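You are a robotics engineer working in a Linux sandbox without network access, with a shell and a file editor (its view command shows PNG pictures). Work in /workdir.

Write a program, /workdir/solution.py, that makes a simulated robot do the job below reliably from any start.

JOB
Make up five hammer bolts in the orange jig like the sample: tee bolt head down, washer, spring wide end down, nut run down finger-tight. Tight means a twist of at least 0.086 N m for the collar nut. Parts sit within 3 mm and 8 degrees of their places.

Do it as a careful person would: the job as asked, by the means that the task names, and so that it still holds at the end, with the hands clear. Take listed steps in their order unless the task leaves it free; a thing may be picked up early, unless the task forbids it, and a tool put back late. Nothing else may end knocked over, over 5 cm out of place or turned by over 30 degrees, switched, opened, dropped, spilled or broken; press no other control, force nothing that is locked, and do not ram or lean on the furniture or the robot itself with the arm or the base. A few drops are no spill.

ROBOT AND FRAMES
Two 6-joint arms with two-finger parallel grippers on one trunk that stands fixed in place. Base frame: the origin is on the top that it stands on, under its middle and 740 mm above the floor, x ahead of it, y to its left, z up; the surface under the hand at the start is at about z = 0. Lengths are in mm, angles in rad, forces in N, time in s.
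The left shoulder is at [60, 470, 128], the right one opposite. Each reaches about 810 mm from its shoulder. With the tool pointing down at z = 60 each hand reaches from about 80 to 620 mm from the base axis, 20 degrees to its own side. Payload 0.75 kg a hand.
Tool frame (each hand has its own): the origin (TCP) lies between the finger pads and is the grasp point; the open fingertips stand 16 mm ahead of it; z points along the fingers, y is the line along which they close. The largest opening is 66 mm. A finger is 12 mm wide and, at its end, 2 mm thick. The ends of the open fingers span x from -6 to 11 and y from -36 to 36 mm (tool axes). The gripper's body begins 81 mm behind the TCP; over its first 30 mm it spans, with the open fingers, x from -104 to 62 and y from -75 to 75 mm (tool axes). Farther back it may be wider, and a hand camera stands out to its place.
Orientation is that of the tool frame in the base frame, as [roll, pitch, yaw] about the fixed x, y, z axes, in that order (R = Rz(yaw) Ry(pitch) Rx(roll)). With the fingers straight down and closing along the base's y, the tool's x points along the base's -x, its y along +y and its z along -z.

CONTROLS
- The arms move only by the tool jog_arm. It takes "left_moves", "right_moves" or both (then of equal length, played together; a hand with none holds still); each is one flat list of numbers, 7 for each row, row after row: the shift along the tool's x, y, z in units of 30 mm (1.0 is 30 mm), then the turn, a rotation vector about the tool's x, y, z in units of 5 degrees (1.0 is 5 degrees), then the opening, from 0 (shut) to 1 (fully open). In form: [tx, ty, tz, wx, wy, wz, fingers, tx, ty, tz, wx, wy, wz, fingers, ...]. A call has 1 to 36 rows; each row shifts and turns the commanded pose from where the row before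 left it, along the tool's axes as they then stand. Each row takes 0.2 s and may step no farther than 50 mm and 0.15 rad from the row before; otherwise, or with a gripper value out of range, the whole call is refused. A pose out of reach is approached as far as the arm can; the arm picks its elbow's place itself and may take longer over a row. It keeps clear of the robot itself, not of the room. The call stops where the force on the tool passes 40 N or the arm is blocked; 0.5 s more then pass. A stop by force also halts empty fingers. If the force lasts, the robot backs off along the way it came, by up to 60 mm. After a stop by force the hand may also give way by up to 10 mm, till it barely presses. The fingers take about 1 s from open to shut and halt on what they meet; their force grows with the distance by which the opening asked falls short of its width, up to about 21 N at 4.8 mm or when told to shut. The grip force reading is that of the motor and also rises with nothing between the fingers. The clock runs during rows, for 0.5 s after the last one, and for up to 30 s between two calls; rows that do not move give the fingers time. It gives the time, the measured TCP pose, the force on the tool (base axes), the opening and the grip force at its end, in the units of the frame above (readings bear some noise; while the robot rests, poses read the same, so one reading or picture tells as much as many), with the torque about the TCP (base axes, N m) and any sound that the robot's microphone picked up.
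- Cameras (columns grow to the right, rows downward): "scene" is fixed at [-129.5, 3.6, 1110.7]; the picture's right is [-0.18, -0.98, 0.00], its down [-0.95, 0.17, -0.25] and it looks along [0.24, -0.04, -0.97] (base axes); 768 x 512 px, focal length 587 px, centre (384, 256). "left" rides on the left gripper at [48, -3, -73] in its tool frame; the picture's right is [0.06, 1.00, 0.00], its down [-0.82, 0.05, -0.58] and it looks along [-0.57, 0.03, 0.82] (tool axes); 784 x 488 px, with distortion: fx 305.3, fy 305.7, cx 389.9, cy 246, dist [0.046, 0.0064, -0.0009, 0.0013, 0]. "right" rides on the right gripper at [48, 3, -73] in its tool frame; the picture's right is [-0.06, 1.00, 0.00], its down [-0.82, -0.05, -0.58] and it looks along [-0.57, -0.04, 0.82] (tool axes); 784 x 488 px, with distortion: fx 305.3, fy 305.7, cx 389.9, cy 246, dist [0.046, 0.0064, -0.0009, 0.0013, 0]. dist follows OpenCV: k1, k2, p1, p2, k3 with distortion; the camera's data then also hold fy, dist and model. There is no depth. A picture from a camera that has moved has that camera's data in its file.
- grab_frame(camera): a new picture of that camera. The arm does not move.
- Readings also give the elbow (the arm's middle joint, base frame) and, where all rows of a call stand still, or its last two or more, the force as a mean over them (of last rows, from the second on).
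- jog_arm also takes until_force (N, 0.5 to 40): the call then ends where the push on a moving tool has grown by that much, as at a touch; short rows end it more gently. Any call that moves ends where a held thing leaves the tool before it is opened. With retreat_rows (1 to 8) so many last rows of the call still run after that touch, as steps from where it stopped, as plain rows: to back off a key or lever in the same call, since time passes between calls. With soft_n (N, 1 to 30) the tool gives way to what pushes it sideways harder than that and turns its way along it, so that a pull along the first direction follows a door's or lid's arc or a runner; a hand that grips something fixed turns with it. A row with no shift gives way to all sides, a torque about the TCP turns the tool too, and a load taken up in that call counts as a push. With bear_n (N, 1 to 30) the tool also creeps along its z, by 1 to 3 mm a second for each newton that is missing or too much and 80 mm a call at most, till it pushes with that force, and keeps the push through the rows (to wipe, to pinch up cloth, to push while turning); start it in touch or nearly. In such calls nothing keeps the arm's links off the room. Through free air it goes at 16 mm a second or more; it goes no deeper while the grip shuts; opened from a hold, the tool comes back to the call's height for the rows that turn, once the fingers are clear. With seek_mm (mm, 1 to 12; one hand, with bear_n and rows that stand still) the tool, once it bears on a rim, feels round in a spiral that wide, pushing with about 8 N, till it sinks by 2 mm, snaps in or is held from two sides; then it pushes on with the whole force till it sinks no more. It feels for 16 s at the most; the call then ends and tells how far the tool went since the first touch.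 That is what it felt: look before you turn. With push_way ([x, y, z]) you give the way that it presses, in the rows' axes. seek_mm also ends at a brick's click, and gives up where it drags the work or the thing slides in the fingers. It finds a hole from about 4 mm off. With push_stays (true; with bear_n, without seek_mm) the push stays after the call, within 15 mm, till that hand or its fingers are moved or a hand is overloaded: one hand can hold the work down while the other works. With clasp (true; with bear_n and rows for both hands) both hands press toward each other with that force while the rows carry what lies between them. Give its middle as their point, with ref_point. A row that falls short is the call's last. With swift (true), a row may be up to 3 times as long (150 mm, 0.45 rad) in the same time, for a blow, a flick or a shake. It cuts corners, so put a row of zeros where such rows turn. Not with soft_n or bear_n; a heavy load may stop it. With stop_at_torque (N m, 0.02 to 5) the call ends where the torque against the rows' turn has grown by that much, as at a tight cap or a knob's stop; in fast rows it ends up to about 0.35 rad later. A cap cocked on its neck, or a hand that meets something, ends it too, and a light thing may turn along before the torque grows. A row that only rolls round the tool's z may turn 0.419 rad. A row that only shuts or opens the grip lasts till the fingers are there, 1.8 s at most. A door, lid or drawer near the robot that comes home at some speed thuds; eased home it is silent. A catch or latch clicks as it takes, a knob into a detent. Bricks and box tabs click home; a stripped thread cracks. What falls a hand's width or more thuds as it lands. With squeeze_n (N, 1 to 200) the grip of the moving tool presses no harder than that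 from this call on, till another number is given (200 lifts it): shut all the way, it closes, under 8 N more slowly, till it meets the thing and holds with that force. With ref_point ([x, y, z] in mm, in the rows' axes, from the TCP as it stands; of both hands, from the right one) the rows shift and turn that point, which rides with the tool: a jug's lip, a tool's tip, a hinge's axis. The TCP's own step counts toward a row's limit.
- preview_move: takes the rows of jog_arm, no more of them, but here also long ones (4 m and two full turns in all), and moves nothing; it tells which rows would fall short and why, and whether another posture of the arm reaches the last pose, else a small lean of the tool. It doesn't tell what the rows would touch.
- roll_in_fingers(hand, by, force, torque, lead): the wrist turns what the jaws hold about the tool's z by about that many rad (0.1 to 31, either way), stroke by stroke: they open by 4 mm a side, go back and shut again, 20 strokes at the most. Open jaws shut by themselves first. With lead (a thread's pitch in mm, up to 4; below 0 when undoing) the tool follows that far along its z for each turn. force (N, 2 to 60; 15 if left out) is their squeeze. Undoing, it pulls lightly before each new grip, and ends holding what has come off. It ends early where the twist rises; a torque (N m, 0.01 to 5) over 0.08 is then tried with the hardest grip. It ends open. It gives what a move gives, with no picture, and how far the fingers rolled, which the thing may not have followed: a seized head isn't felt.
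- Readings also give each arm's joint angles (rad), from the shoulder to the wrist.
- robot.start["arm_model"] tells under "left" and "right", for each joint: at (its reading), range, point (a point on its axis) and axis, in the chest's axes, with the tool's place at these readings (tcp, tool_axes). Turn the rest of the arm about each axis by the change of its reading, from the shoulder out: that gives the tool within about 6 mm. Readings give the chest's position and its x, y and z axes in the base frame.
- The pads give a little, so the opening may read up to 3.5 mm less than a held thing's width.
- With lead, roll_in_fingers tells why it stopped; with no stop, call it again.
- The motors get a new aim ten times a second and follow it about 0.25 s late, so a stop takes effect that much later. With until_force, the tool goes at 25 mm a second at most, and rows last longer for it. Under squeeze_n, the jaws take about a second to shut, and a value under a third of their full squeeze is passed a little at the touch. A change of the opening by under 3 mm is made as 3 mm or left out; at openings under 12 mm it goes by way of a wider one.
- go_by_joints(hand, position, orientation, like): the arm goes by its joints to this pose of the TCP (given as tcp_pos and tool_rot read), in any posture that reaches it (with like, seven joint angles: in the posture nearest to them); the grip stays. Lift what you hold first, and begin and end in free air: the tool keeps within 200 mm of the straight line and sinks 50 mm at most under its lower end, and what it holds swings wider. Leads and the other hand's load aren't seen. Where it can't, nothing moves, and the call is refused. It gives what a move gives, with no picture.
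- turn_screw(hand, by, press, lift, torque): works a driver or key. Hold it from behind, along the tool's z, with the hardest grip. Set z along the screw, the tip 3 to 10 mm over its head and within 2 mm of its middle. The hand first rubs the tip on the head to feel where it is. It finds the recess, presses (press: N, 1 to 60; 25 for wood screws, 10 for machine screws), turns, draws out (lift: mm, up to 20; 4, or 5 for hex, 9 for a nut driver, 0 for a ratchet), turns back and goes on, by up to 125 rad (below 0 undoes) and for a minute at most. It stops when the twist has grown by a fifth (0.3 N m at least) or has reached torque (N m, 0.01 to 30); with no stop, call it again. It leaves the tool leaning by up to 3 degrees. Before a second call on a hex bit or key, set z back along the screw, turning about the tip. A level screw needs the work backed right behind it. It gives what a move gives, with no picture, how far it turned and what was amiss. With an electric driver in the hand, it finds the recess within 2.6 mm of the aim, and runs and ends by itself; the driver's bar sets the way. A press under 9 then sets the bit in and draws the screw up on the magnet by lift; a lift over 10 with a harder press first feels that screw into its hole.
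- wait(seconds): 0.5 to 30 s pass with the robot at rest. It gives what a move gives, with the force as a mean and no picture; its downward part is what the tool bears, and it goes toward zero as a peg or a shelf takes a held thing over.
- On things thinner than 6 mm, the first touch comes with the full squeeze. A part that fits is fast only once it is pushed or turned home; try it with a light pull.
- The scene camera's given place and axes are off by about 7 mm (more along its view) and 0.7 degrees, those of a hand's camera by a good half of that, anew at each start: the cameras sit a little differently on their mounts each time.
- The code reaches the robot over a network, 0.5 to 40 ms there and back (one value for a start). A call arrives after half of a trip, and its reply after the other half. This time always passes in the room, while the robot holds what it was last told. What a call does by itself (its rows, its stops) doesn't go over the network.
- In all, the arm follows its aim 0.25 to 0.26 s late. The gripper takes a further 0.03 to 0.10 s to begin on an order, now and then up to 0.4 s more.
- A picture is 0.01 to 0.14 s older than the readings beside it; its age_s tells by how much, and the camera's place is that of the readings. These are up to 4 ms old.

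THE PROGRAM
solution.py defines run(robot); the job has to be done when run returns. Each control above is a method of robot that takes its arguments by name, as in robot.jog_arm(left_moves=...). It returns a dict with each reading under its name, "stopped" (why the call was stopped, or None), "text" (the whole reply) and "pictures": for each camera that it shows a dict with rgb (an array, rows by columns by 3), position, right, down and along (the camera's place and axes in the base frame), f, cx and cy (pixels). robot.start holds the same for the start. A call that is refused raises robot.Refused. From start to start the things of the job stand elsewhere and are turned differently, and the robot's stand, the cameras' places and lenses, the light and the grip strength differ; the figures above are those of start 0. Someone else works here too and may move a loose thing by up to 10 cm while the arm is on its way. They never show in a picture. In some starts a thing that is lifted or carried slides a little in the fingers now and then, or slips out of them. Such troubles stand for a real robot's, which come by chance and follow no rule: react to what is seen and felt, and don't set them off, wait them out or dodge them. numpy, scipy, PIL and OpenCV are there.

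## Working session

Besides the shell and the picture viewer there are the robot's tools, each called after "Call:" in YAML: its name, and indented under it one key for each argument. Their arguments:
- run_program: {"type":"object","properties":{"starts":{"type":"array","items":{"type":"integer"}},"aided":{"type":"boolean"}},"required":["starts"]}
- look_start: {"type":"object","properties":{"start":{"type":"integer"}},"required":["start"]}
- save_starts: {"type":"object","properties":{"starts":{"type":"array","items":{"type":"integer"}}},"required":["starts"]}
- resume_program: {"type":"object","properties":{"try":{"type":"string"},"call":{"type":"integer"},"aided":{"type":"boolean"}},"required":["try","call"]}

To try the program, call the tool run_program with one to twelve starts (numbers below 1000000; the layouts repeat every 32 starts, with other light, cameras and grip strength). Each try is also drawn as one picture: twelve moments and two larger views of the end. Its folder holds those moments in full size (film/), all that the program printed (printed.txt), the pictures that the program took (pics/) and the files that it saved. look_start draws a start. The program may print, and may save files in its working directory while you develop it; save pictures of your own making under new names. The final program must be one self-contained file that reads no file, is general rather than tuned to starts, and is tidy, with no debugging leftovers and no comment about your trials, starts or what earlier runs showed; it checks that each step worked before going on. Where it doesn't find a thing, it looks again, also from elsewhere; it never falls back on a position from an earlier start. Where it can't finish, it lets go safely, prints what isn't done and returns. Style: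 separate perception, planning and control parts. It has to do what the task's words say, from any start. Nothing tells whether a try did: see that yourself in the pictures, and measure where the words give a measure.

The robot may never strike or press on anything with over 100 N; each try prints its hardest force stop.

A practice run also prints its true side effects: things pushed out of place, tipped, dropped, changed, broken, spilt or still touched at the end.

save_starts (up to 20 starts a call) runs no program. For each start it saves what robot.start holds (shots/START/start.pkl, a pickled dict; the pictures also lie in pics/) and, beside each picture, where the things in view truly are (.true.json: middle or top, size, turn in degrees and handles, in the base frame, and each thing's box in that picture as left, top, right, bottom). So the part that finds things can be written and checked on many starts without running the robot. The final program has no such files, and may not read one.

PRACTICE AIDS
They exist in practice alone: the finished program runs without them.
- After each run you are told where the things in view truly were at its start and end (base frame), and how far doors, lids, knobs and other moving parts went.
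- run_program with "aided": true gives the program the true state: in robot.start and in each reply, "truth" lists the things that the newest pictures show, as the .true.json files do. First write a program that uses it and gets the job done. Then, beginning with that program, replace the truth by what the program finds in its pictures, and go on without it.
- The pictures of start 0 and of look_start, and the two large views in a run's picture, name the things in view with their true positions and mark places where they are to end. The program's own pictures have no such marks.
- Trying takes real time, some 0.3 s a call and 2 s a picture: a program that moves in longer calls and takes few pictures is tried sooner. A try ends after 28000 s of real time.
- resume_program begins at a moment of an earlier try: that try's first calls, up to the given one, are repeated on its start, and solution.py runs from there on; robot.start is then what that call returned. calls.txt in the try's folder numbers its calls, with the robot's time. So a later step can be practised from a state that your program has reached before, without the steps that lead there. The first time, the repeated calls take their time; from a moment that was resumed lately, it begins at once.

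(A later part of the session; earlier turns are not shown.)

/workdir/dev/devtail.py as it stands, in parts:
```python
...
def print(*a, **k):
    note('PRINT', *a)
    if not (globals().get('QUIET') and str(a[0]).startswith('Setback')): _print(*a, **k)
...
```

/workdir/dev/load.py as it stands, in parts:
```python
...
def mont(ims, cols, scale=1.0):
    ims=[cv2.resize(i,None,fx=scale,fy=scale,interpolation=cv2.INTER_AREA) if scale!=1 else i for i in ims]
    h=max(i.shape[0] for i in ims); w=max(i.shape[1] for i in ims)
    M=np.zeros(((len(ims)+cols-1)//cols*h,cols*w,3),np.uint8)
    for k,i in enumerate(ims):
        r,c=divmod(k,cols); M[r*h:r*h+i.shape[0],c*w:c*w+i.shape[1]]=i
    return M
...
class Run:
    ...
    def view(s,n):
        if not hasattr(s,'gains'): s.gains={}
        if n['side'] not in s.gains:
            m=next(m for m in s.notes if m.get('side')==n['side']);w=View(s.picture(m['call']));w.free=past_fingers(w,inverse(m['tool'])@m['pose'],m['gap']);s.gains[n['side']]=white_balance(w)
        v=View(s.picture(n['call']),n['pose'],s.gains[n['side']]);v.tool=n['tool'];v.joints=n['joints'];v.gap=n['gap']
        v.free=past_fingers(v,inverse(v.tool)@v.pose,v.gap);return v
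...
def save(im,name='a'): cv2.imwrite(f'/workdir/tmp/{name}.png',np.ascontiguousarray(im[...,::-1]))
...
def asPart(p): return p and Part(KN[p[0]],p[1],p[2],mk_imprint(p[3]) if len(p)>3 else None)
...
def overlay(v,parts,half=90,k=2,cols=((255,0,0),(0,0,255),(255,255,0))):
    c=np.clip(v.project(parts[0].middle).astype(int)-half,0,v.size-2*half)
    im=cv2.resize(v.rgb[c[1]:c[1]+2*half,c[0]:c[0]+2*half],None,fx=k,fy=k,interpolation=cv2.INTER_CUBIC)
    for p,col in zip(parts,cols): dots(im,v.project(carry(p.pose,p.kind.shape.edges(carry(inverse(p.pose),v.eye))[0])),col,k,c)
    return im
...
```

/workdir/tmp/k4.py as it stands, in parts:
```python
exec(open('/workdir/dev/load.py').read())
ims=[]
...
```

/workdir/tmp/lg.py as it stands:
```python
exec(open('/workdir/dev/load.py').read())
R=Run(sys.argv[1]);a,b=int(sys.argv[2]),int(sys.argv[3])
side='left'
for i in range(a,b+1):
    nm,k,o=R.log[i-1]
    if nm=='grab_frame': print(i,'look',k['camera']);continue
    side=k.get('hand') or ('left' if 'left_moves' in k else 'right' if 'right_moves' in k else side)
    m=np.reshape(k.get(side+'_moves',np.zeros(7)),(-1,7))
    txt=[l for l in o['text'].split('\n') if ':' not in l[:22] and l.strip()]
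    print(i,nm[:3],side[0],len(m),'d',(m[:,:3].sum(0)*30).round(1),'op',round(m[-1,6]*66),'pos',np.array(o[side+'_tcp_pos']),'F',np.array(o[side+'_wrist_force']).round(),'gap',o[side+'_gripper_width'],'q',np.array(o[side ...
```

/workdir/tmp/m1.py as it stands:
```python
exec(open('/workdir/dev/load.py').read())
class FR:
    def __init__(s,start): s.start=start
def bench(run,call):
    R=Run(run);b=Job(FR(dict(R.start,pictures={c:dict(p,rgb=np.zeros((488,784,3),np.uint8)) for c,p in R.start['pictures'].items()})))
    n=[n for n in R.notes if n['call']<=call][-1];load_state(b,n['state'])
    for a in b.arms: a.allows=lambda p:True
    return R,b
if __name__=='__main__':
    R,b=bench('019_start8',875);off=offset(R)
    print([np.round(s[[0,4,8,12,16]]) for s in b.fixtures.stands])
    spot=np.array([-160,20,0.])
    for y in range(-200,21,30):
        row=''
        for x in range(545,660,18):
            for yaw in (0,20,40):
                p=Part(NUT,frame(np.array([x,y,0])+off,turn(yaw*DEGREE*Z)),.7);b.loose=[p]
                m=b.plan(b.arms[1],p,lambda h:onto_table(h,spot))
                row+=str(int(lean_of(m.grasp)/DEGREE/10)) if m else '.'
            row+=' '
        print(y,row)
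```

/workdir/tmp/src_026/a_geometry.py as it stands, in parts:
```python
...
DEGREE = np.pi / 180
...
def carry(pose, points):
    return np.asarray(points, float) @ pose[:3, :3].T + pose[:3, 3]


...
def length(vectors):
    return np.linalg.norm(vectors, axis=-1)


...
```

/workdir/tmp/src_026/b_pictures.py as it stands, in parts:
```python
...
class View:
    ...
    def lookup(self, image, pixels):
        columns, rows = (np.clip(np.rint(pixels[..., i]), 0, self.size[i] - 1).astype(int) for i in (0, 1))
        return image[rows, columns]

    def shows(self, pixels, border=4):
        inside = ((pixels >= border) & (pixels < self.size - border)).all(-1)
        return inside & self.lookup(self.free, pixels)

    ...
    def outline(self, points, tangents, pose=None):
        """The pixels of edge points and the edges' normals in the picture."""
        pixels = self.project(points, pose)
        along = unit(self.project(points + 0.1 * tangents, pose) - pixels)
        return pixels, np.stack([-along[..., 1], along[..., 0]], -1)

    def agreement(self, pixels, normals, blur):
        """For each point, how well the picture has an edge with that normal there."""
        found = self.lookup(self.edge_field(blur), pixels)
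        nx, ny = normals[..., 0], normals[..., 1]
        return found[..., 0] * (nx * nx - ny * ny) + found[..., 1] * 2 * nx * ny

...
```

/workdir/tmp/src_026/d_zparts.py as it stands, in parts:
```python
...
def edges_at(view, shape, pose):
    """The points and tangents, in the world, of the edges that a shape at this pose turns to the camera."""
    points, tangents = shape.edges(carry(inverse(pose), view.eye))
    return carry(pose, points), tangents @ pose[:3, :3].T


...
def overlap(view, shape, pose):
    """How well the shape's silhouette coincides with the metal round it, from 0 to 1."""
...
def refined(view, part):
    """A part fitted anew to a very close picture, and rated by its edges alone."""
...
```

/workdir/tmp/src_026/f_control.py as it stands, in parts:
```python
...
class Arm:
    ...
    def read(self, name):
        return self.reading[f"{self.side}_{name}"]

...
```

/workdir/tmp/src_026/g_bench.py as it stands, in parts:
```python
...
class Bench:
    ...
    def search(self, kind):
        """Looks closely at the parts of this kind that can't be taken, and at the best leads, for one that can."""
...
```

```bash
cd /workdir; cat src/d_shapes.py | sed -n 95,219p; cat src/d_tfixtures.py
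```

```text
        self.tangents = unit(np.gradient(self.points, axis=0))
        self.corners = np.vstack([circle(wide + wire, 0, 20)[0], circle(narrow + wire, height, 20)[0]])
        self.pieces = [self]

    def edges(self, eye):
        aside = self.wire * unit(np.cross(self.tangents, eye - self.points))
        return np.vstack([self.points + aside, self.points - aside]), np.vstack([self.tangents] * 2)

    def paint(self, canvas, project):
        scale = length(np.ptp(project(self.corners), axis=0)) / 2 ** FINE_BITS / 50
        cv2.polylines(canvas, [project(self.points)], False, 1, max(1, round(2.2 * self.wire * scale)), shift=FINE_BITS)


class TeeHead(Prism):
    """A bolt's head, rounded at two corners. From above its flanks mirror the ground and don't show."""

    def __init__(self, half_length, half_width, rounding, height):
        arc = circle(rounding, 0, 5, -np.pi / 2, 0)[0][:, :2] + [half_length - rounding, rounding - half_width]
        half = np.vstack([arc, [half_length, half_width]])
        super().__init__(np.vstack([half, -half]), 0, height)

    def edges(self, eye):
        points, tangents = self.fixed_edges
        shown = points[:, 2] > (self.high - 0.1 if unit(eye)[2] > 0.5 else -1)
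        return points[shown], tangents[shown]


@dataclass(frozen=True, eq=False)
class Grip:
    """A point of a part for the pads, its width there, and the line of closing unless any across its axis will do."""

    point: np.ndarray
    width: float
    line: np.ndarray = None


@dataclass(frozen=True, eq=False)
class Kind:
    """A kind of part.

    balance: the height of its centre of mass.
    rests: the tilts of its axis at which it can lie still, upright first.
    period: the turn about its axis after which it looks the same, 0 if it is round.
    seat: the height of its underside in the finished hammer bolt.
    grip, other_grips: how it is gripped when it stands upright, and otherwise, the best first.
    bite: how far the fingertips reach past a grip's point."""

    name: str
    shape: object
    height: float
    balance: float
    rests: tuple
    period: float
    seat: float
    grip: Grip
    other_grips: tuple
    bite: float

    def resting(self, tilt, heading, place):
        """Its pose when it rests so tilted, with its middle over a place on a support."""
        rotation = turn(heading * Z) @ turn(tilt * X)
        middle = rotation @ (self.height / 2 * Z)
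        lowest = (self.shape.corners @ rotation[2]).min()
        return frame(place - [middle[0], middle[1], lowest], rotation)


BOLT = Kind("bolt", Solid([TeeHead(17, 6, 5, 10), Cylinder(5.75, 10, 51.6)], [ring(4.9, 52)]),
            height=52, balance=18.4, rests=(0, 90 * DEGREE), period=np.pi, seat=POCKET_FLOOR, bite=9,
            grip=Grip(43 * Z, 12),
            other_grips=(Grip(40 * Z, 12), Grip(22 * Z, 12), Grip(5 * Z + 13 * X, 12, Y), Grip(5 * Z - 13 * X, 12, Y),
                         Grip(5 * Z, 34, X), Grip(26 * Z, 52, Z)))
WASHER = Kind("washer", Solid([Cylinder(17.9, 0, 4)], [ring(8.45, 4)], hole=ring(8.45, 4)[0]),
              height=4, balance=2, rests=(0,), period=0, seat=JIG_TOP, bite=5,
              grip=Grip(2 * Z, 36), other_grips=(Grip(2 * Z, 36), Grip(2 * Z, 4, Z)))
SPRING = Kind("spring", Coil(15.1, 10.8, 24, 0.95, 4.75),
              height=24, balance=11, rests=(0, 99 * DEGREE, np.pi), period=2 * np.pi, seat=JIG_TOP + 4, bite=3,
              grip=Grip(9 * Z, 30), other_grips=(Grip(9 * Z, 30),))
HEXAGON = [10.3 * toward(corner * np.pi / 3)[:2] for corner in range(6)]
NUT = Kind("nut", Solid([Cylinder(12.9, 0, 3.2), Prism(HEXAGON, 3.2, 12.6)], [ring(5.45, 12.6), ring(5.45, 0)]),
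           height=13, balance=5, rests=(0, 110 * DEGREE, np.pi), period=np.pi / 3, seat=JIG_TOP + 28, bite=3.5,
           grip=Grip(8 * Z, 18), other_grips=(Grip(2.5 * Z, 26), Grip(6.3 * Z, 13, Z)))
KINDS = (BOLT, WASHER, SPRING, NUT)


@dataclass(eq=False)
class Part:
    """A part as it was seen; a tumbled one was found close up, and may lie in any way."""

    kind: Kind
    pose: np.ndarray
    score: float = 0.0
    imprint: object = None
    tumbled: bool = False

    def at(self, pose):
        return replace(self, pose=pose)

    @property
    def middle(self):
        return carry(self.pose, self.kind.height / 2 * Z)

    @property
    def tilt(self):
        return np.arccos(np.clip(self.pose[2, 2], -1, 1))

    @property
    def upright(self):
        return self.tilt < 0.15

    @property
    def lying(self):
        return 0.15 <= self.tilt < np.pi - 0.15

    @property
    def credible(self):
        return self.tumbled or self.score > CLEAR

    @property
    def slack(self):
        """How much wider than the part the fingers open; less where it has tumbled, maybe into a corner."""
        return 10.0 if self.tumbled else 16.0

    @property
    def floor(self):
        return carry(self.pose, self.kind.shape.corners)[:, 2].min()


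# =============================================================================
# Perception: the racks and the sample's stand
# =============================================================================

FACES = np.vstack([circle(1, 0, 16, -np.pi / 16, 31 * np.pi / 16)[0], Z])
RACK_PLATE, RACK_PEG, RACK_TOP = 6.0, 18.0, 26.0
STAND_DEPTH, SAMPLE_TOP, CARD_TOP = 63.0, 73.0, 121.0


def block(points, grow=0.0):
    """An obstacle that stands on the table: its extent along each of the FACES."""
    return (np.asarray(points) @ FACES.T).max(0) + grow


def post(place, radius, top):
    return block(ring(radius, top)[0] + place * [1, 1, 0])


def blocks_of(part):
    return [block(carry(part.pose, piece.corners)) for piece in part.kind.shape.pieces]


def outside(obstacle, points):
    """How far points lie beside an obstacle's footprint; negative within it."""
    return (np.asarray(points) @ FACES[:-1].T - obstacle[:-1]).max(-1)


@dataclass
class Fixtures:
    """The wooden racks, and the stand with the sample and its card, as obstacles."""

    racks: list = field(default_factory=list)
    stands: list = field(default_factory=list)
    jig: np.ndarray = field(default_factory=lambda: block(rectangle(0 * Z, JIG_HALF, [JIG_TOP] * 4, 2)[0]))

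    def supports(self, kind, place):
        """The heights on which a part of this kind can rest near the place."""
        heights, within = [], False
        on_rack = [RACK_PLATE, RACK_PEG] if kind is WASHER else [RACK_PLATE]
        for obstacle, tops in [(self.jig, [JIG_TOP])] + [(rack, on_rack) for rack in self.racks]:
            beside = outside(obstacle, place)
            heights += tops if beside < 5 else []
            within |= beside < -20
        return heights + ([] if within else [0.0])

    def ground(self, place):
        """The height of the jig's top, a rack's plate or the table at the place."""
        if outside(self.jig, place) < 0:
            return JIG_TOP
        return RACK_PLATE if self.near_rack(place, 0) else 0.0

    def near_rack(self, place, distance):
        return any(outside(rack, place) < distance for rack in self.racks)

    def holds_sample(self, place):
        return any(outside(stand, place) < 4 for stand in self.stands)


def sample_stand(footprint):
    """The obstacles of the stand and of the card along its far side, or None if the plate is not that narrow."""
    corners = np.c_[cv2.boxPoints(cv2.minAreaRect(footprint[:, :2].astype(np.float32))), np.zeros(4)]
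    across, along = sorted(np.diff(corners[:3], axis=0), key=length)
    if length(across) > 1.6 * STAND_DEPTH or length(along) < 2.5 * STAND_DEPTH or abs(corners[:, 1].mean()) > 450:
        return None
    back = unit(across) * np.sign(across[0])
    front = corners[np.argsort(corners @ back)[:2]]
    rear = front + STAND_DEPTH * back
    return [block(np.vstack([front, rear]) + SAMPLE_TOP * Z), block(rear + (CARD_TOP - 7) * Z, 7)]


def find_fixtures(views):
    """Finds the wooden plates: the racks, and the narrow stand that bears the sample."""
    grid = np.stack(np.meshgrid(np.arange(-400, 450, 4.0), np.arange(-660, 660, 4.0), [0]), -1)[:, :, 0]
    votes = np.zeros(grid.shape[:2], int)
    for view in views:
        pixels = view.project(grid + RACK_PLATE * Z)
        colours = view.lookup(view.colour, pixels)
        votes += view.shows(pixels) * (1 * (warmth(colours) > 0.14) - (redness(colours) < -0.02))
    fixtures = Fixtures()
    mask = (votes > 0) & (outside(fixtures.jig, grid) > 12)
    count, labels = cv2.connectedComponents(cv2.morphologyEx(mask.astype(np.uint8), cv2.MORPH_OPEN, np.ones((2, 2))))
    for label in np.flatnonzero(np.bincount(labels.ravel(), minlength=count)[1:] > 200) + 1:
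        footprint = grid[labels == label]
        if stand := sample_stand(footprint):
            fixtures.stands += stand
        else:
            fixtures.racks.append(block(footprint + RACK_TOP * Z))
    return fixtures
```

```bash
cd /workdir; cat dev/load.py; cat tmp/g7.py | head -40; grep -n "refined\|studied\|RELAY\|PRINT" runs/026_start24/notes.txt | sed -n 1,40p
```

```text
import glob,pickle,sys,os
def source(): return ''.join(open(f).read() for f in sorted(glob.glob('/workdir/src/*.py')))
exec(compile(source(),'ALL','exec'))
np.set_printoptions(precision=2,suppress=True,linewidth=200)
def mont(ims, cols, scale=1.0):
    ims=[cv2.resize(i,None,fx=scale,fy=scale,interpolation=cv2.INTER_AREA) if scale!=1 else i for i in ims]
    h=max(i.shape[0] for i in ims); w=max(i.shape[1] for i in ims)
    M=np.zeros(((len(ims)+cols-1)//cols*h,cols*w,3),np.uint8)
    for k,i in enumerate(ims):
        r,c=divmod(k,cols); M[r*h:r*h+i.shape[0],c*w:c*w+i.shape[1]]=i
    return M
def shot(s): return pickle.load(open(f'/workdir/shots/{s}/start.pkl','rb'))
def readpose(o,side): return frame(o[side+'_tcp_pos'],Rotation.from_euler('xyz',o[side+'_tool_rot']).as_matrix())
class Run:
    def __init__(s,name):
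        s.dir=sorted(glob.glob(f'/workdir/runs/{name}*'),key=len)[0]
        s.start,s.log,s.notes=pickle.load(open(s.dir+'/log.pkl','rb'))
    def picture(s,call,cam=None):
        o=s.log[call-1][2]['pictures'];cam=cam or list(o)[0]
        k=sum(1 for e in s.log[:call] if cam in e[2]['pictures'])
        f=sorted(glob.glob(f'{s.dir}/pics/*_{cam}.png'),key=lambda f:int(f.split('/')[-1].split('_')[0]))[k]
        return dict(o[cam],rgb=cv2.imread(f)[...,::-1].copy())
    def view(s,n):
        if not hasattr(s,'gains'): s.gains={}
        if n['side'] not in s.gains:
            m=next(m for m in s.notes if m.get('side')==n['side']);w=View(s.picture(m['call']));w.free=past_fingers(w,inverse(m['tool'])@m['pose'],m['gap']);s.gains[n['side']]=white_balance(w)
        v=View(s.picture(n['call']),n['pose'],s.gains[n['side']]);v.tool=n['tool'];v.joints=n['joints'];v.gap=n['gap']
        v.free=past_fingers(v,inverse(v.tool)@v.pose,v.gap);return v
def dots(im,px,col,k=1,off=(0,0)):
    for p in (np.reshape(px,(-1,2))-off+.5)*k-.5: cv2.circle(im,(int(p[0]*16),int(p[1]*16)),12,col,-1,cv2.LINE_AA,4)
def save(im,name='a'): cv2.imwrite(f'/workdir/tmp/{name}.png',np.ascontiguousarray(im[...,::-1]))
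KN={k.name:k for k in KINDS}
exec(open('/workdir/dev/state.py').read())
def note(*a): pass
def asPart(p): return p and Part(KN[p[0]],p[1],p[2],mk_imprint(p[3]) if len(p)>3 else None)
def armstate(n): return n['state']['arms'][n['side']=='right']
def offset(R):
    w=np.array([t['centre'] for t in R.start['truth'] if t['name']=='wide washer' and abs(t['centre'][2]-20)<1]);return np.array([40,245,0])-w.min(0)*[1,1,0]
def truth_of(R,n,kind,p):
    T=[t for t in n['truth'] or [] if kind.name in t['name']]
    if T:
        t=min(T,key=lambda t:length(t['centre']+offset(R)-p));c=t['centre']+offset(R)
        if length(c-p)<25: return c,t['yaw'],t['tilt']
def overlay(v,parts,half=90,k=2,cols=((255,0,0),(0,0,255),(255,255,0))):
    c=np.clip(v.project(parts[0].middle).astype(int)-half,0,v.size-2*half)
    im=cv2.resize(v.rgb[c[1]:c[1]+2*half,c[0]:c[0]+2*half],None,fx=k,fy=k,interpolation=cv2.INTER_CUBIC)
    for p,col in zip(parts,cols): dots(im,v.project(carry(p.pose,p.kind.shape.edges(carry(inverse(p.pose),v.eye))[0])),col,k,c)
    return im
def model_of(R,n):
    side=n['side'];m=Calibration.__new__(Calibration);m.__dict__.update(armstate(n)['model']);m.chain=Chain(R.start['arm_model'][side],R.start['chest position']);return m
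def solve(m,S,spread,its=15):
    m=copy.copy(m);m.values=np.zeros(len(spread))
    for _ in range(its):
        A,b=np.diag(spread**-2.0),-m.values/spread**2
        for q,pose,W in S:
            cam,J=m.camera(q);miss=difference(pose,cam)
            A+=J.T@W@J;b+=J.T@W@miss
        m.values=m.values+np.linalg.solve(A,b)
    return m,np.array([(lambda d:d@W@d)(difference(pose,m.camera(q)[0])) for q,pose,W in S])
exec(open('/workdir/tmp/m1.py').read().split("if __name__")[0])
def at(run,call):
    R,b=bench(run,call);last=[o for nm,k,o in R.log[:call] if 'clock' in o][-1]
    for a in b.arms: a.reading=last
    return R,b
if __name__=='__main__':
  for run,call,side in (('022_start17',500,1),('022_start27',875,0)):
    R,b=at(run,call);a=b.arms[side];sp=b.space(a);balls=hand_balls(66 if side else 12)
    print(run,a.pose[:3,3],heading_of(a.pose),lean_of(a.pose),a.joints,'clear',sp.clearance(a.pose,balls),'elbow',elbow_room(a.chain,a.joints),'joints_at',joints_at(a.model,a.pose,WRIST_REACH))
    for h in TRAVEL_HEIGHTS:
        r=sp.raised(a.pose,h);print(h,r is not None and (r[:3,3].round(),round(sp.clearance(r,balls),1)))
21:169 PRINT Setback: dev drop bolt.
23:182 studied bolt [-72.0 171.0 12.7] 0.05
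35:217 PRINT Setback: dev drop bolt.
37:230 studied bolt [-22.3 21.4 50.6] 24.44
39:234 refined 0.77
46:251 RELAY bolt left [-72.0 171.0 12.7] [-175.1 -72.2 32.7] 35.00 52.60 12 to 18.69
47:254 refined 0.19
48:254 PRINT Setback: a bolt is not where it was seen.
50:268 studied bolt [-72.5 170.9 14.8] 2.33
51:268 RELAY bolt left [-72.5 170.9 14.8] [-175.2 -72.3 32.8] 35.00 51.28 12 to 18.59
52:272 refined 0.28
56:278 PRINT Setback: a bolt slipped out of the fingers.
58:293 studied bolt [-70.2 169.3 12.8] 0.18
59:293 RELAY bolt left [-70.2 169.3 12.8] [-175.1 -72.2 32.7] 35.00 52.47 12 to 18.65
60:297 refined 0.21
61:297 PRINT Setback: a bolt is not where it was seen.
63:311 studied bolt [-70.2 169.5 12.3] -0.31
64:311 RELAY bolt left [-70.2 169.5 12.3] [-175.1 -72.2 32.7] 35.00 52.59 12 to 18.65
65:315 refined 0.20
66:315 PRINT Setback: a bolt is not where it was seen.
68:329 studied bolt [-70.3 169.4 12.9] 0.22
69:329 RELAY bolt left [-70.3 169.4 12.9] [-175.1 -72.2 32.7] 35.00 52.64 12 to 18.66
70:333 refined 0.21
71:333 PRINT Setback: a bolt is not where it was seen.
73:347 studied bolt [-70.2 169.5 12.6] -0.01
74:347 RELAY bolt left [-70.2 169.5 12.6] [-175.1 -72.2 32.7] 35.00 52.48 12 to 18.67
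75:351 refined 0.21
76:351 PRINT Setback: a bolt is not where it was seen.
78:365 studied bolt [-70.2 169.3 12.5] -0.00
79:365 RELAY bolt left [-70.2 169.3 12.5] [-175.2 -72.2 32.7] 35.00 52.30 12 to 18.68
80:369 refined 0.22
81:369 PRINT Setback: a bolt is not where it was seen.
83:383 studied bolt [-70.2 169.3 13.3] 0.77
84:383 RELAY bolt left [-70.2 169.3 13.3] [-175.2 -72.2 32.7] 35.00 52.37 12 to 18.59
85:387 refined 0.20
86:387 PRINT Setback: a bolt is not where it was seen.
88:401 studied bolt [-70.1 169.3 12.9] 0.22
89:401 RELAY bolt left [-70.1 169.3 12.9] [-175.1 -72.2 32.7] 35.00 52.63 12 to 18.65
90:405 refined 0.20
91:405 PRINT Setback: a bolt is not where it was seen.
```

```bash
cd /workdir; cat src/b_pictures.py | sed -n 1,125p
```

```text
# =============================================================================
# Perception: pictures and edges
# =============================================================================

TABLE_COLOUR = np.array([0.77, 1.0, 0.89])


class View:
    """A picture with its lens and with the camera's pose in the frame of interest."""

    def __init__(self, picture, pose=None, gains=(1, 1, 1)):
        self.picture, self.rgb, self.gains = picture, picture["rgb"], np.float32(gains)
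        self.size = np.array(self.rgb.shape[1::-1])
        self.focal = np.array([picture["f"], picture.get("fy", picture["f"])])
        self.centre = np.array([picture["cx"], picture["cy"]])
        self.distortion = np.array(picture.get("dist", np.zeros(5)), float)
        self.given = frame_of_axes(picture["position"], [picture[k] for k in ("right", "down", "along")])
        self.pose = self.given if pose is None else pose
        self.free = np.ones(self.rgb.shape[:2], bool)

    @property
    def eye(self):
        return self.pose[:3, 3]

    def seen_from(self, pose):
        """The same picture with another pose of the camera."""
        view = copy.copy(self)
        view.pose = pose
        return view

    def without(self, mask):
        """The same picture with these pixels blanked out."""
        view = copy.copy(self)
        view.free, view.metal, view.near_metal = self.free & ~mask, self.metal * ~mask, self.near_metal * ~mask
        return view

    @cached_property
    def colour(self):
        """The balanced picture; the red of overexposed orange is made up from its green and blue."""
        red, green, blue = np.moveaxis(self.rgb * self.gains, 2, 0)
        clipped = (self.rgb[..., 0] > 248) & (green > 1.2 * blue)
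        red = np.maximum(red, clipped * (green + 1.4 * (green - blue)))
        return cv2.GaussianBlur(np.dstack([red, green, blue]), (0, 0), 0.7)

    @cached_property
    def metal(self):
        """Per pixel, from 0 to 1: greyer, yellower or brighter than the table nearby, and not wood or orange."""
        green, warm, light = greenness(self.colour), warmth(self.colour), self.colour[..., 1]
        table = (green > 0.05) & (warm < 0.01) & self.free
        sums = (np.dstack([green, warm, light, table]) * table[..., None]).astype(np.float32)
        sums = cv2.GaussianBlur(cv2.resize(sums, None, fx=1 / 8, fy=1 / 8, interpolation=cv2.INTER_AREA), (0, 0), 4)
        sums = cv2.resize(sums, tuple(self.size.tolist())) + 0.02 * np.array([0.065, -0.04, np.median(light), 1])
        table_green, table_warm, table_light = np.moveaxis(sums[..., :3] / sums[..., 3:], 2, 0)
        unlike = np.max([(0.85 - green / table_green) / 0.17, (warm - table_warm - 0.014) / 0.018,
                         (light / table_light - 1.25) / 0.2], axis=0)
        seam = widened(table, 2) & widened(warm > 0.13, 2)
        return (np.clip(np.minimum(unlike, (0.13 - warm) / 0.05), 0, 1) * self.free * ~seam).astype(np.float32)

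    @cached_property
    def near_metal(self):
        return cv2.dilate(self.metal, np.ones((5, 5)))

    def project(self, points, pose=None):
        pose = self.pose if pose is None else pose
        seen = (np.asarray(points, float) - pose[:3, 3]) @ pose[:3, :3]
        depth = np.maximum(seen[..., 2], 0.3 * length(seen))
        x, y = seen[..., 0] / depth, seen[..., 1] / depth
        k1, k2, p1, p2, k3 = self.distortion
        r = x * x + y * y
        gain = 1 + r * (k1 + r * (k2 + r * k3))
        bent = [x * gain + 2 * p1 * x * y + p2 * (r + 2 * x * x),
                y * gain + 2 * p2 * x * y + p1 * (r + 2 * y * y)]
        return np.stack(bent, -1) * self.focal + self.centre

    def rays(self, pixels):
        flat = (np.array(pixels, float).reshape(-1, 1, 2) - self.centre) / self.focal
        flat = cv2.undistortPoints(flat, np.eye(3), self.distortion).reshape(-1, 2)
        return np.c_[flat, np.ones(len(flat))] @ self.pose[:3, :3].T

    def on_level(self, pixels, height):
        """Where the rays through the pixels meet a level plane."""
        rays = self.rays(pixels)
        return self.eye + rays * ((height - self.eye[2]) / np.minimum(rays[:, 2], -1e-3))[:, None]

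    def lookup(self, image, pixels):
        columns, rows = (np.clip(np.rint(pixels[..., i]), 0, self.size[i] - 1).astype(int) for i in (0, 1))
        return image[rows, columns]

    def shows(self, pixels, border=4):
        inside = ((pixels >= border) & (pixels < self.size - border)).all(-1)
        return inside & self.lookup(self.free, pixels)

    def sample(self, pixels):
        pixels = pixels.astype(np.float32)
        return cv2.remap(self.colour, pixels[..., 0], pixels[..., 1], cv2.INTER_LINEAR,
                         borderMode=cv2.BORDER_REPLICATE)

    def edge_field(self, blur):
        """Per pixel, the edge's strength (0 to 1) times the cosine and sine of twice its angle."""
        cache = self.__dict__.setdefault("fields", {})
        if blur not in cache:
            dx, dy = (cv2.Sobel(self.colour, cv2.CV_32F, *order) / 8 for order in ((1, 0), (0, 1)))
            doubled = np.dstack([(dx * dx - dy * dy).sum(2), (2 * dx * dy).sum(2)])
            knee = 1.5 + 0.035 * cv2.blur(self.colour.mean(2), (9, 9))
            doubled /= (length(doubled) + knee * knee)[..., None]
            cache[blur] = cv2.GaussianBlur(doubled, (0, 0), blur)
        return cache[blur]

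    def outline(self, points, tangents, pose=None):
        """The pixels of edge points and the edges' normals in the picture."""
        pixels = self.project(points, pose)
        along = unit(self.project(points + 0.1 * tangents, pose) - pixels)
        return pixels, np.stack([-along[..., 1], along[..., 0]], -1)

    def agreement(self, pixels, normals, blur):
        """For each point, how well the picture has an edge with that normal there."""
        found = self.lookup(self.edge_field(blur), pixels)
        nx, ny = normals[..., 0], normals[..., 1]
        return found[..., 0] * (nx * nx - ny * ny) + found[..., 1] * 2 * nx * ny

    def trace(self, pixels, normals, reach, judge):
        """Searches along each normal for the edge that the judge rates best.
```

```bash
cd /workdir; cat > tmp/n1.py <<'E'
exec(open('/workdir/dev/load.py').read())
ims=[]
for run,call in (('026_start24',254),('026_start24',315),('026_start27',312),('026_start13',269)):
    R=Run(run); n=min((n for n in R.notes if n['tag']=='hover'),key=lambda n:abs(n['call']-call)); v=R.view(n)
    st=n['state']; 
    loose=[asPart(p[:3]) for p in st['loose']]
    tip=carry(n['tool'],100*Z)
    p=min(loose,key=lambda p:length(p.middle-tip)*(0.3 if p.lying else 1))
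    f=refined(v,p)
    px,nr=v.outline(*edges_at(v,p.kind.shape,f.pose)); sh=v.shows(px)
    print(run,n['call'],p.kind.name,p.middle,round(p.tilt/DEGREE),'score',f.score,'shown',sh.mean(),'raw',v.agreement(px,nr,0.6)[sh].mean(),'near',v.lookup(v.near_metal,px)[sh].mean(),f.middle-p.middle)
    ims.append(overlay(v,[p,f],half=70,k=3))
save(mont(ims,2))
E
python3 tmp/n1.py; cat dev/state.py
```

```text
026_start24 254 bolt [-71.96 171.05  12.71] 106 score 0.18710796565999546 shown 1.0 raw 0.21143039037661068 near 0.876944 [ 0.02 -0.62 -0.34]
026_start24 315 bolt [-70.23 169.47  12.33] 106 score 0.19574811976850176 shown 1.0 raw 0.23950748553727766 near 0.8920462 [ 0.07 -0.84 -0.16]
026_start27 312 bolt [-133.66  194.39   11.63] 106 score 0.2388989878545596 shown 0.5384615384615384 raw 0.34517519506486427 near 0.77435154 [-0.46  1.13 -0.11]
026_start13 269 bolt [-97.14 335.17  24.49] 91 score 0.2106140907127465 shown 1.0 raw 0.339027270723657 near 0.5444817 [-0.12  1.23 -0.32]
def dump_state(b):
    P = lambda p: (p.kind.name, p.pose, p.score, p.imprint and p.imprint.__dict__, p.tumbled)
    return dict(arms=[dict(model={k: v for k, v in a.model.__dict__.items() if k != 'chain'}, trim=a.trim, command=a.command, gains=a.gains, opening=a.opening, held=a.held and P(a.held)) for a in b.arms],
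                fixtures=b.fixtures and (b.fixtures.racks, b.fixtures.stands), loose=[P(p) for p in b.loose], stacks=[[P(p) for p in s] for s in b.stacks],
                active=b.active and b.active.side, more=dict(tight=b.tight, unsure=b.unsure, stale=b.stale, surveys=b.surveys, leads=b.leads, studied=b.studied, felt=b.felt, lost_at=b.lost_at))
def load_state(b, d):
    K = {k.name: k for k in KINDS}; P = lambda p: Part(K[p[0]], p[1], p[2], mk_imprint(p[3]) if len(p) > 3 else None, len(p) > 4 and p[4])
    b.__dict__.update(d.get('more', dict(stale=False)))
    for a, s in zip(b.arms, d['arms']):
        a.model.__dict__.update(s['model']); a.trim, a.command, a.gains, a.opening = s.get('trim', np.zeros(6)), s['command'], s['gains'], s['opening']
        a.fingers = a.opening; a.held = s.get('held') and P(s['held']); a.grip_gap = a.held.kind.grip.width - 2 if a.held else 66
        if a.side == d['active']: b.active = a
    b.fixtures = d['fixtures'] and Fixtures(*d['fixtures']); b.loose = [P(p) for p in d['loose']]; b.stacks = [[P(p) for p in s] for s in d['stacks']]
def mk_imprint(d):
    if not d: return None
    i = Imprint.__new__(Imprint); i.__dict__.update(d); return i
```

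View /workdir/tmp/a.png

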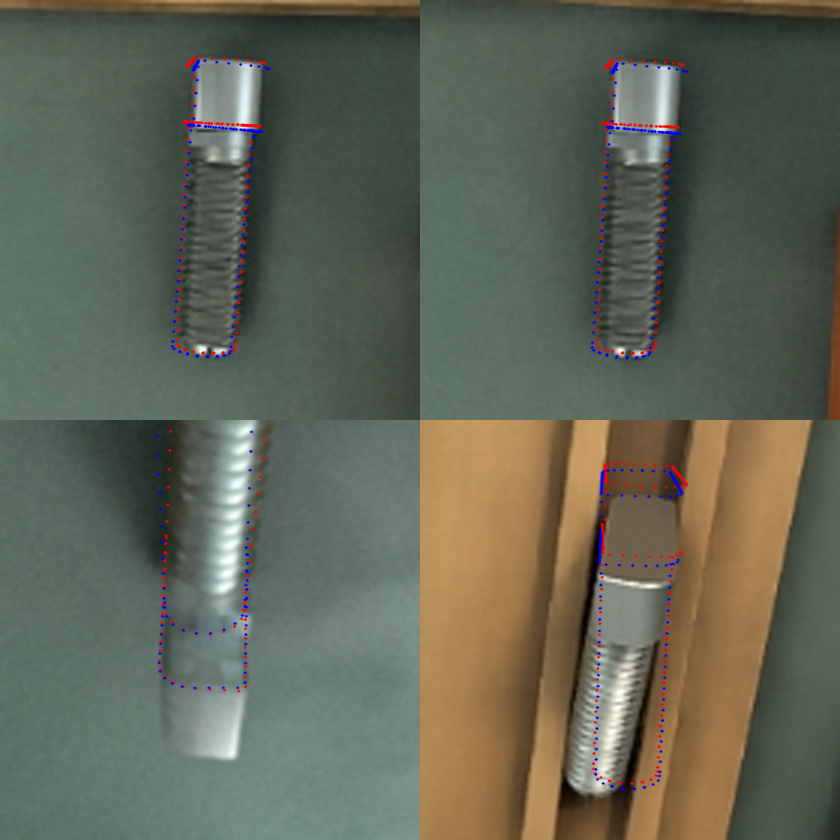

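```bash
cd /workdir; grep -n "^FAINT\|^SURE\|DISCERNIBLE" src/d_shapes.py src/b_pictures.py | head -3; cat > tmp/n2.py <<'E'
exec(open('/workdir/dev/load.py').read())
import re
rows=[]
for d in sorted(glob.glob('runs/026_*')):
    R=Run(d[5:]); L=open(d+'/notes.txt').read().split('\n')
    for i,l in enumerate(L):
        w=l.split()
        if len(w)>2 and w[1]=='refined':
            call=int(w[0]); n=[n for n in R.notes if n['call']==call][0]
            if n['tag']!='hover': continue
            v=R.view(n); tip=carry(n['tool'],90*Z)
            m=[x for x in L[:i] if ' RELAY ' in x or ' DIRECT ' in x][-1]; mid=np.array(re.search(r'\[(.*?)\]',m)[1].split(),float)
            p=min((asPart(p[:3]) for p in n['state']['loose']),key=lambda p:length(p.middle-mid))
            f=refined(v,p); nxt=[x for x in L[i+1:i+6] if 'PRINT' in x or ' low ' in x or 'held' in x]
            rows.append((f.score,overlap(v,p.kind.shape,f.pose),d[14:],call,p.kind.name,round(p.tilt/DEGREE),' | '.join(' '.join(x.split()[1:3]) if 'PRINT' not in x else x[-30:] for x in nxt)))
for r in sorted(rows):
    if r[0]<0.42: print('%.2f %.2f'%r[:2],*r[2:])
print(len(rows),np.percentile([r[1] for r in rows if r[0]>0.42],[0,5,25,50]))
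E
python3 tmp/n2.py
```

```text
src/d_shapes.py:11:FAINT, DISCERNIBLE, CLEAR, SURE = 0.2, 0.27, 0.36, 0.5
0.00 0.48 30 348 bolt 91 bolt is not where it was seen.
0.09 0.57 13 1262 bolt 92 bolt is not where it was seen.
0.14 0.93 27 249 bolt 0 bolt is not where it was seen.
0.19 0.76 24 254 bolt 106 bolt is not where it was seen.
0.20 0.76 24 315 bolt 106 bolt is not where it was seen.
0.20 0.76 24 405 bolt 106 bolt is not where it was seen.
0.20 0.73 24 387 bolt 106 bolt is not where it was seen.
0.21 0.77 24 297 bolt 106 bolt is not where it was seen.
0.21 0.76 24 333 bolt 106 bolt is not where it was seen.
0.21 0.77 24 351 bolt 106 bolt is not where it was seen.
0.21 0.60 13 269 bolt 91 bolt is not where it was seen.
0.22 0.63 27 346 bolt 107 bolt is not where it was seen.
0.22 0.76 24 369 bolt 106 bolt is not where it was seen.
0.23 0.47 27 1091 spring 101 ring is not where it was seen.
0.23 0.43 27 972 spring 179 ring is not where it was seen.
0.24 0.67 27 312 bolt 106 bolt is not where it was seen.
0.25 0.64 27 329 bolt 107 bolt is not where it was seen.
0.27 0.49 22 1298 nut 107  nut is not where it was seen.
0.28 0.77 24 272 bolt 105 low 0.24 | !! stopped | lt slipped out of the fingers.
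0.29 0.53 27 1113 spring 101 low 0.38 | held 0.56
0.31 0.47 22 1315 nut 107 low 0.35 | held 0.54
0.32 0.92 5 211 bolt 1 bolt is not where it was seen.
0.33 0.43 17 1096 nut 108 low 0.41 | held 0.59
0.33 0.63 27 363 bolt 106 low 0.36 | held 0.28
0.34 0.81 22 316 bolt 89 low 0.45 | held 0.33
0.34 0.58 30 701 bolt 127 low 0.26 | held 0.18
0.34 0.69 21 379 bolt 106 low 0.35 | held 0.24
0.35 0.64 22 1345 nut 109 low 0.41 | held 0.43
0.35 0.72 5 358 bolt 88 low 0.24 | e left arm finds no clear way. | e left arm finds no clear way. | e left arm finds no clear way.
0.36 0.53 27 1026 spring 82 low 0.42 | held 0.55
0.36 0.48 22 394 bolt 89 low 0.37 | held 0.37
0.37 0.59 21 1071 nut 110 low 0.53 | held 0.41
0.38 0.42 27 1057 spring 177 low 0.55 | held 0.55
0.39 0.74 30 264 bolt 90 d does not get down to a bolt.
0.41 0.82 5 309 bolt 91 low 0.33 | held 0.23
0.41 0.44 21 795 spring 178 low 0.59 | held 0.64
137 [0.45 0.68 0.81 0.87]
```

```bash
cd /workdir; cat tmp/ed.py; cat tmp/m1.py | head -30; sed -n '/^16[0-9] /,/^21[0-9] /p;/^35[0-9] /,$p' runs/026_start5/notes.txt | cut -c1-150 | head -50; python3 tmp/lg.py 026_start5 358 376 q | cut -c1-220
```

```text
def sub(f,a,b,n=1):
    f='/workdir/src/'+f if not f.startswith(('dev','tmp','build')) else '/workdir/'+f
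    s=open(f).read(); assert a in s,(f,a); open(f,'w').write(s.replace(a,b,n))
def between(f,a,b,new):
    f='/workdir/src/'+f
    s=open(f).read(); i=s.index(a); j=s.index(b,i+1) if b else len(s); open(f,'w').write(s[:i]+new+s[j:])
exec(open('/workdir/dev/load.py').read())
class FR:
    def __init__(s,start): s.start=start
def bench(run,call):
    R=Run(run);b=Job(FR(dict(R.start,pictures={c:dict(p,rgb=np.zeros((488,784,3),np.uint8)) for c,p in R.start['pictures'].items()})))
    n=[n for n in R.notes if n['call']<=call][-1];load_state(b,n['state'])
    for a in b.arms: a.allows=lambda p:True
    return R,b
if __name__=='__main__':
    R,b=bench('019_start8',875);off=offset(R)
    print([np.round(s[[0,4,8,12,16]]) for s in b.fixtures.stands])
    spot=np.array([-160,20,0.])
    for y in range(-200,21,30):
        row=''
        for x in range(545,660,18):
            for yaw in (0,20,40):
                p=Part(NUT,frame(np.array([x,y,0])+off,turn(yaw*DEGREE*Z)),.7);b.loose=[p]
                m=b.plan(b.arms[1],p,lambda h:onto_table(h,spot))
                row+=str(int(lean_of(m.grasp)/DEGREE/10)) if m else '.'
            row+=' '
        print(y,row)
160 seated 0.56 [0.4 -0.0 14.0]
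161 DIRECT bolt left [-35.2 274.3 31.9] 3 0.00
164 loose bolt 0.76 [-0.3 0.7 0.3] 5.84 0.92
168 low 0.68 [0.0 0.1 0.3] [-0.2 -0.3 -0.1]
174 held 0.63 [-0.3 0.1 0.4 -0.3 0.3 0.4]
175 entry [-0.2 0.1 -1.1]
177 down [-0.1 -0.4 -0.4]
179 seated 0.65 [-0.1 -0.6 14.0]
180 DIRECT bolt left [-273.0 163.6 26.0] 2 0.00
181 PRINT Setback: the left arm finds no clear way.
182 DIRECT bolt left [-273.0 163.6 26.0] 2 0.00
186 loose bolt 0.76 [-0.8 1.4 -0.3] -0.44 0.45
189 low 0.59 [-0.5 -0.0 -0.6] [0.1 0.2 -0.3]
192 !! heard: thud
192 DROP bolt [-274.6 164.7 114.2]
192 PRINT Setback: dev drop bolt.
207 STUDY [-274.6 164.7 12.0] 4 [-262.5 139.8 18.2] b0.48/88
207 studied bolt [-261.7 128.7 8.9] 0.65
208 RELAY bolt left [-95.3 364.4 32.6] [-117.8 20.8 49.1] 25.00 24.58 12 to 0.56
211 ident bolt 0.35 [-0.4 -6.2 -0.6] 1.18
351 seated 0.55 [0.6 0.4 14.0]
352 RELAY bolt left [-261.7 128.7 8.9] [-107.9 25.0 17.7] 16.00 0.00 12 to 104.03
358 refined 0.35
358 loose bolt 0.35 [-0.0 0.6 -0.5] 0.67 89.12
363 low 0.24 [-0.2 0.0 -0.3] [0.3 -0.3 -0.3]
367 PRINT Setback: the left arm finds no clear way.
369 PRINT Setback: the left arm finds no clear way.
371 PRINT Setback: the left arm finds no clear way.
373 PRINT Setback: the left arm finds no clear way.
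375 PRINT Giving up: the left arm finds no clear way.
375 PRINT Not done: pocket 1 lacks its washer, spring, nut.
375 PRINT Not done: pocket 2 lacks its bolt, washer, spring, nut.
375 PRINT Not done: pocket 3 lacks its washer, spring, nut.
375 PRINT Not done: pocket 4 lacks its washer, spring, nut.
375 PRINT Not done: pocket 5 lacks its washer, spring, nut.
375 PRINT calls 375 cpu 161 wall 965
358 look left
359 jog l 11 d [-19.    1.6  70.1] op 22 pos [  6.1 103.1  21. ] F [-1. -2. -1.] gap 21.9 q [ 1.8   0.15  2.16 -0.28  0.62 -2.39] 
360 jog l 3 d [-0.8 -0.4  2.7] op 22 pos [  6.7 103.8  18.3] F [ 1.  1. -2.] gap 21.9 q [ 1.8   0.16  2.17 -0.29  0.61 -2.38] 
361 jog l 3 d [ 0.2 -0.1  0. ] op 22 pos [  7.1 103.7  18.4] F [ 0.  2. -4.] gap 21.9 q [ 1.8   0.16  2.17 -0.29  0.61 -2.38] 
362 jog l 3 d [ 0.2 -0.   0.1] op 22 pos [  7.  103.3  18.6] F [ 1.  4. -3.] gap 21.9 q [ 1.8   0.16  2.17 -0.29  0.61 -2.38] 
363 look left
364 jog l 2 d [-6.8 -2.  11.2] op 22 pos [  6.7 102.8  18.2] F [-2.  5. 22.] gap 21.3 q [ 1.8   0.15  2.17 -0.29  0.6  -2.38] 
365 jog l 2 d [0. 0. 0.] op 0 pos [  5.  101.8  17.9] F [-1.  7. 14.] gap 10.2 q [ 1.81  0.16  2.17 -0.3   0.59 -2.36] 
366 jog l 11 d [ 29.4   4.  -84.7] op 0 pos [  5.  102.8  95. ] F [ 2.  1. -2.] gap 10.2 q [ 1.81 -0.    2.07 -0.22  0.84 -2.46] 
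367 go_ l 1 d [0. 0. 0.] op 0 pos [  5.2 103.3  94.9] F [ 2.  4. -4.] gap 10.2 q [ 1.81 -0.    2.07 -0.22  0.85 -2.46] 
368 jog l 5 d [  5.4  -0.4 -19.3] op 0 pos [  4.5 103.5 114.9] F [-0.  3. -4.] gap 10.2 q [ 1.81 -0.04  2.03 -0.2   0.92 -2.48] 
369 go_ l 1 d [0. 0. 0.] op 0 pos [  4.5 103.4 115. ] F [ 0.  3. -2.] gap 10.2 q [ 1.81 -0.04  2.03 -0.2   0.92 -2.48] 
370 jog l 5 d [  5.8  -0.1 -19.3] op 0 pos [  4.4 103.9 136.2] F [ 2.  4. -3.] gap 10.2 q [ 1.81 -0.06  1.99 -0.19  0.98 -2.5 ] 
371 go_ l 1 d [0. 0. 0.] op 0 pos [  4.4 103.8 136.4] F [ 1.  3. -3.] gap 10.2 q [ 1.81 -0.06  1.99 -0.19  0.99 -2.5 ] 
372 jog l 5 d [  5.9  -0.  -19.4] op 0 pos [  4.4 103.2 156.1] F [-1. -3. -2.] gap 10.2 q [ 1.81 -0.08  1.94 -0.18  1.05 -2.52] 
373 go_ l 1 d [0. 0. 0.] op 0 pos [  4.3 102.8 156.2] F [-1. -2.  1.] gap 10.2 q [ 1.81 -0.08  1.94 -0.18  1.05 -2.52] 
374 jog l 5 d [  6.    0.1 -19.2] op 0 pos [  4.  102.6 176.6] F [ 0.  2. -2.] gap 10.2 q [ 1.81 -0.1   1.89 -0.18  1.12 -2.53] 
375 go_ l 1 d [0. 0. 0.] op 0 pos [  4.  102.5 176.7] F [ 1.  2. -4.] gap 10.2 q [ 1.81 -0.1   1.88 -0.18  1.12 -2.53] Traceback (most recent call last):
  File "/workdir/tmp/lg.py", line 5, in <module>
    nm,k,o=R.log[i-1]
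           ~~~~~^^^^^
IndexError: list index out of range
```

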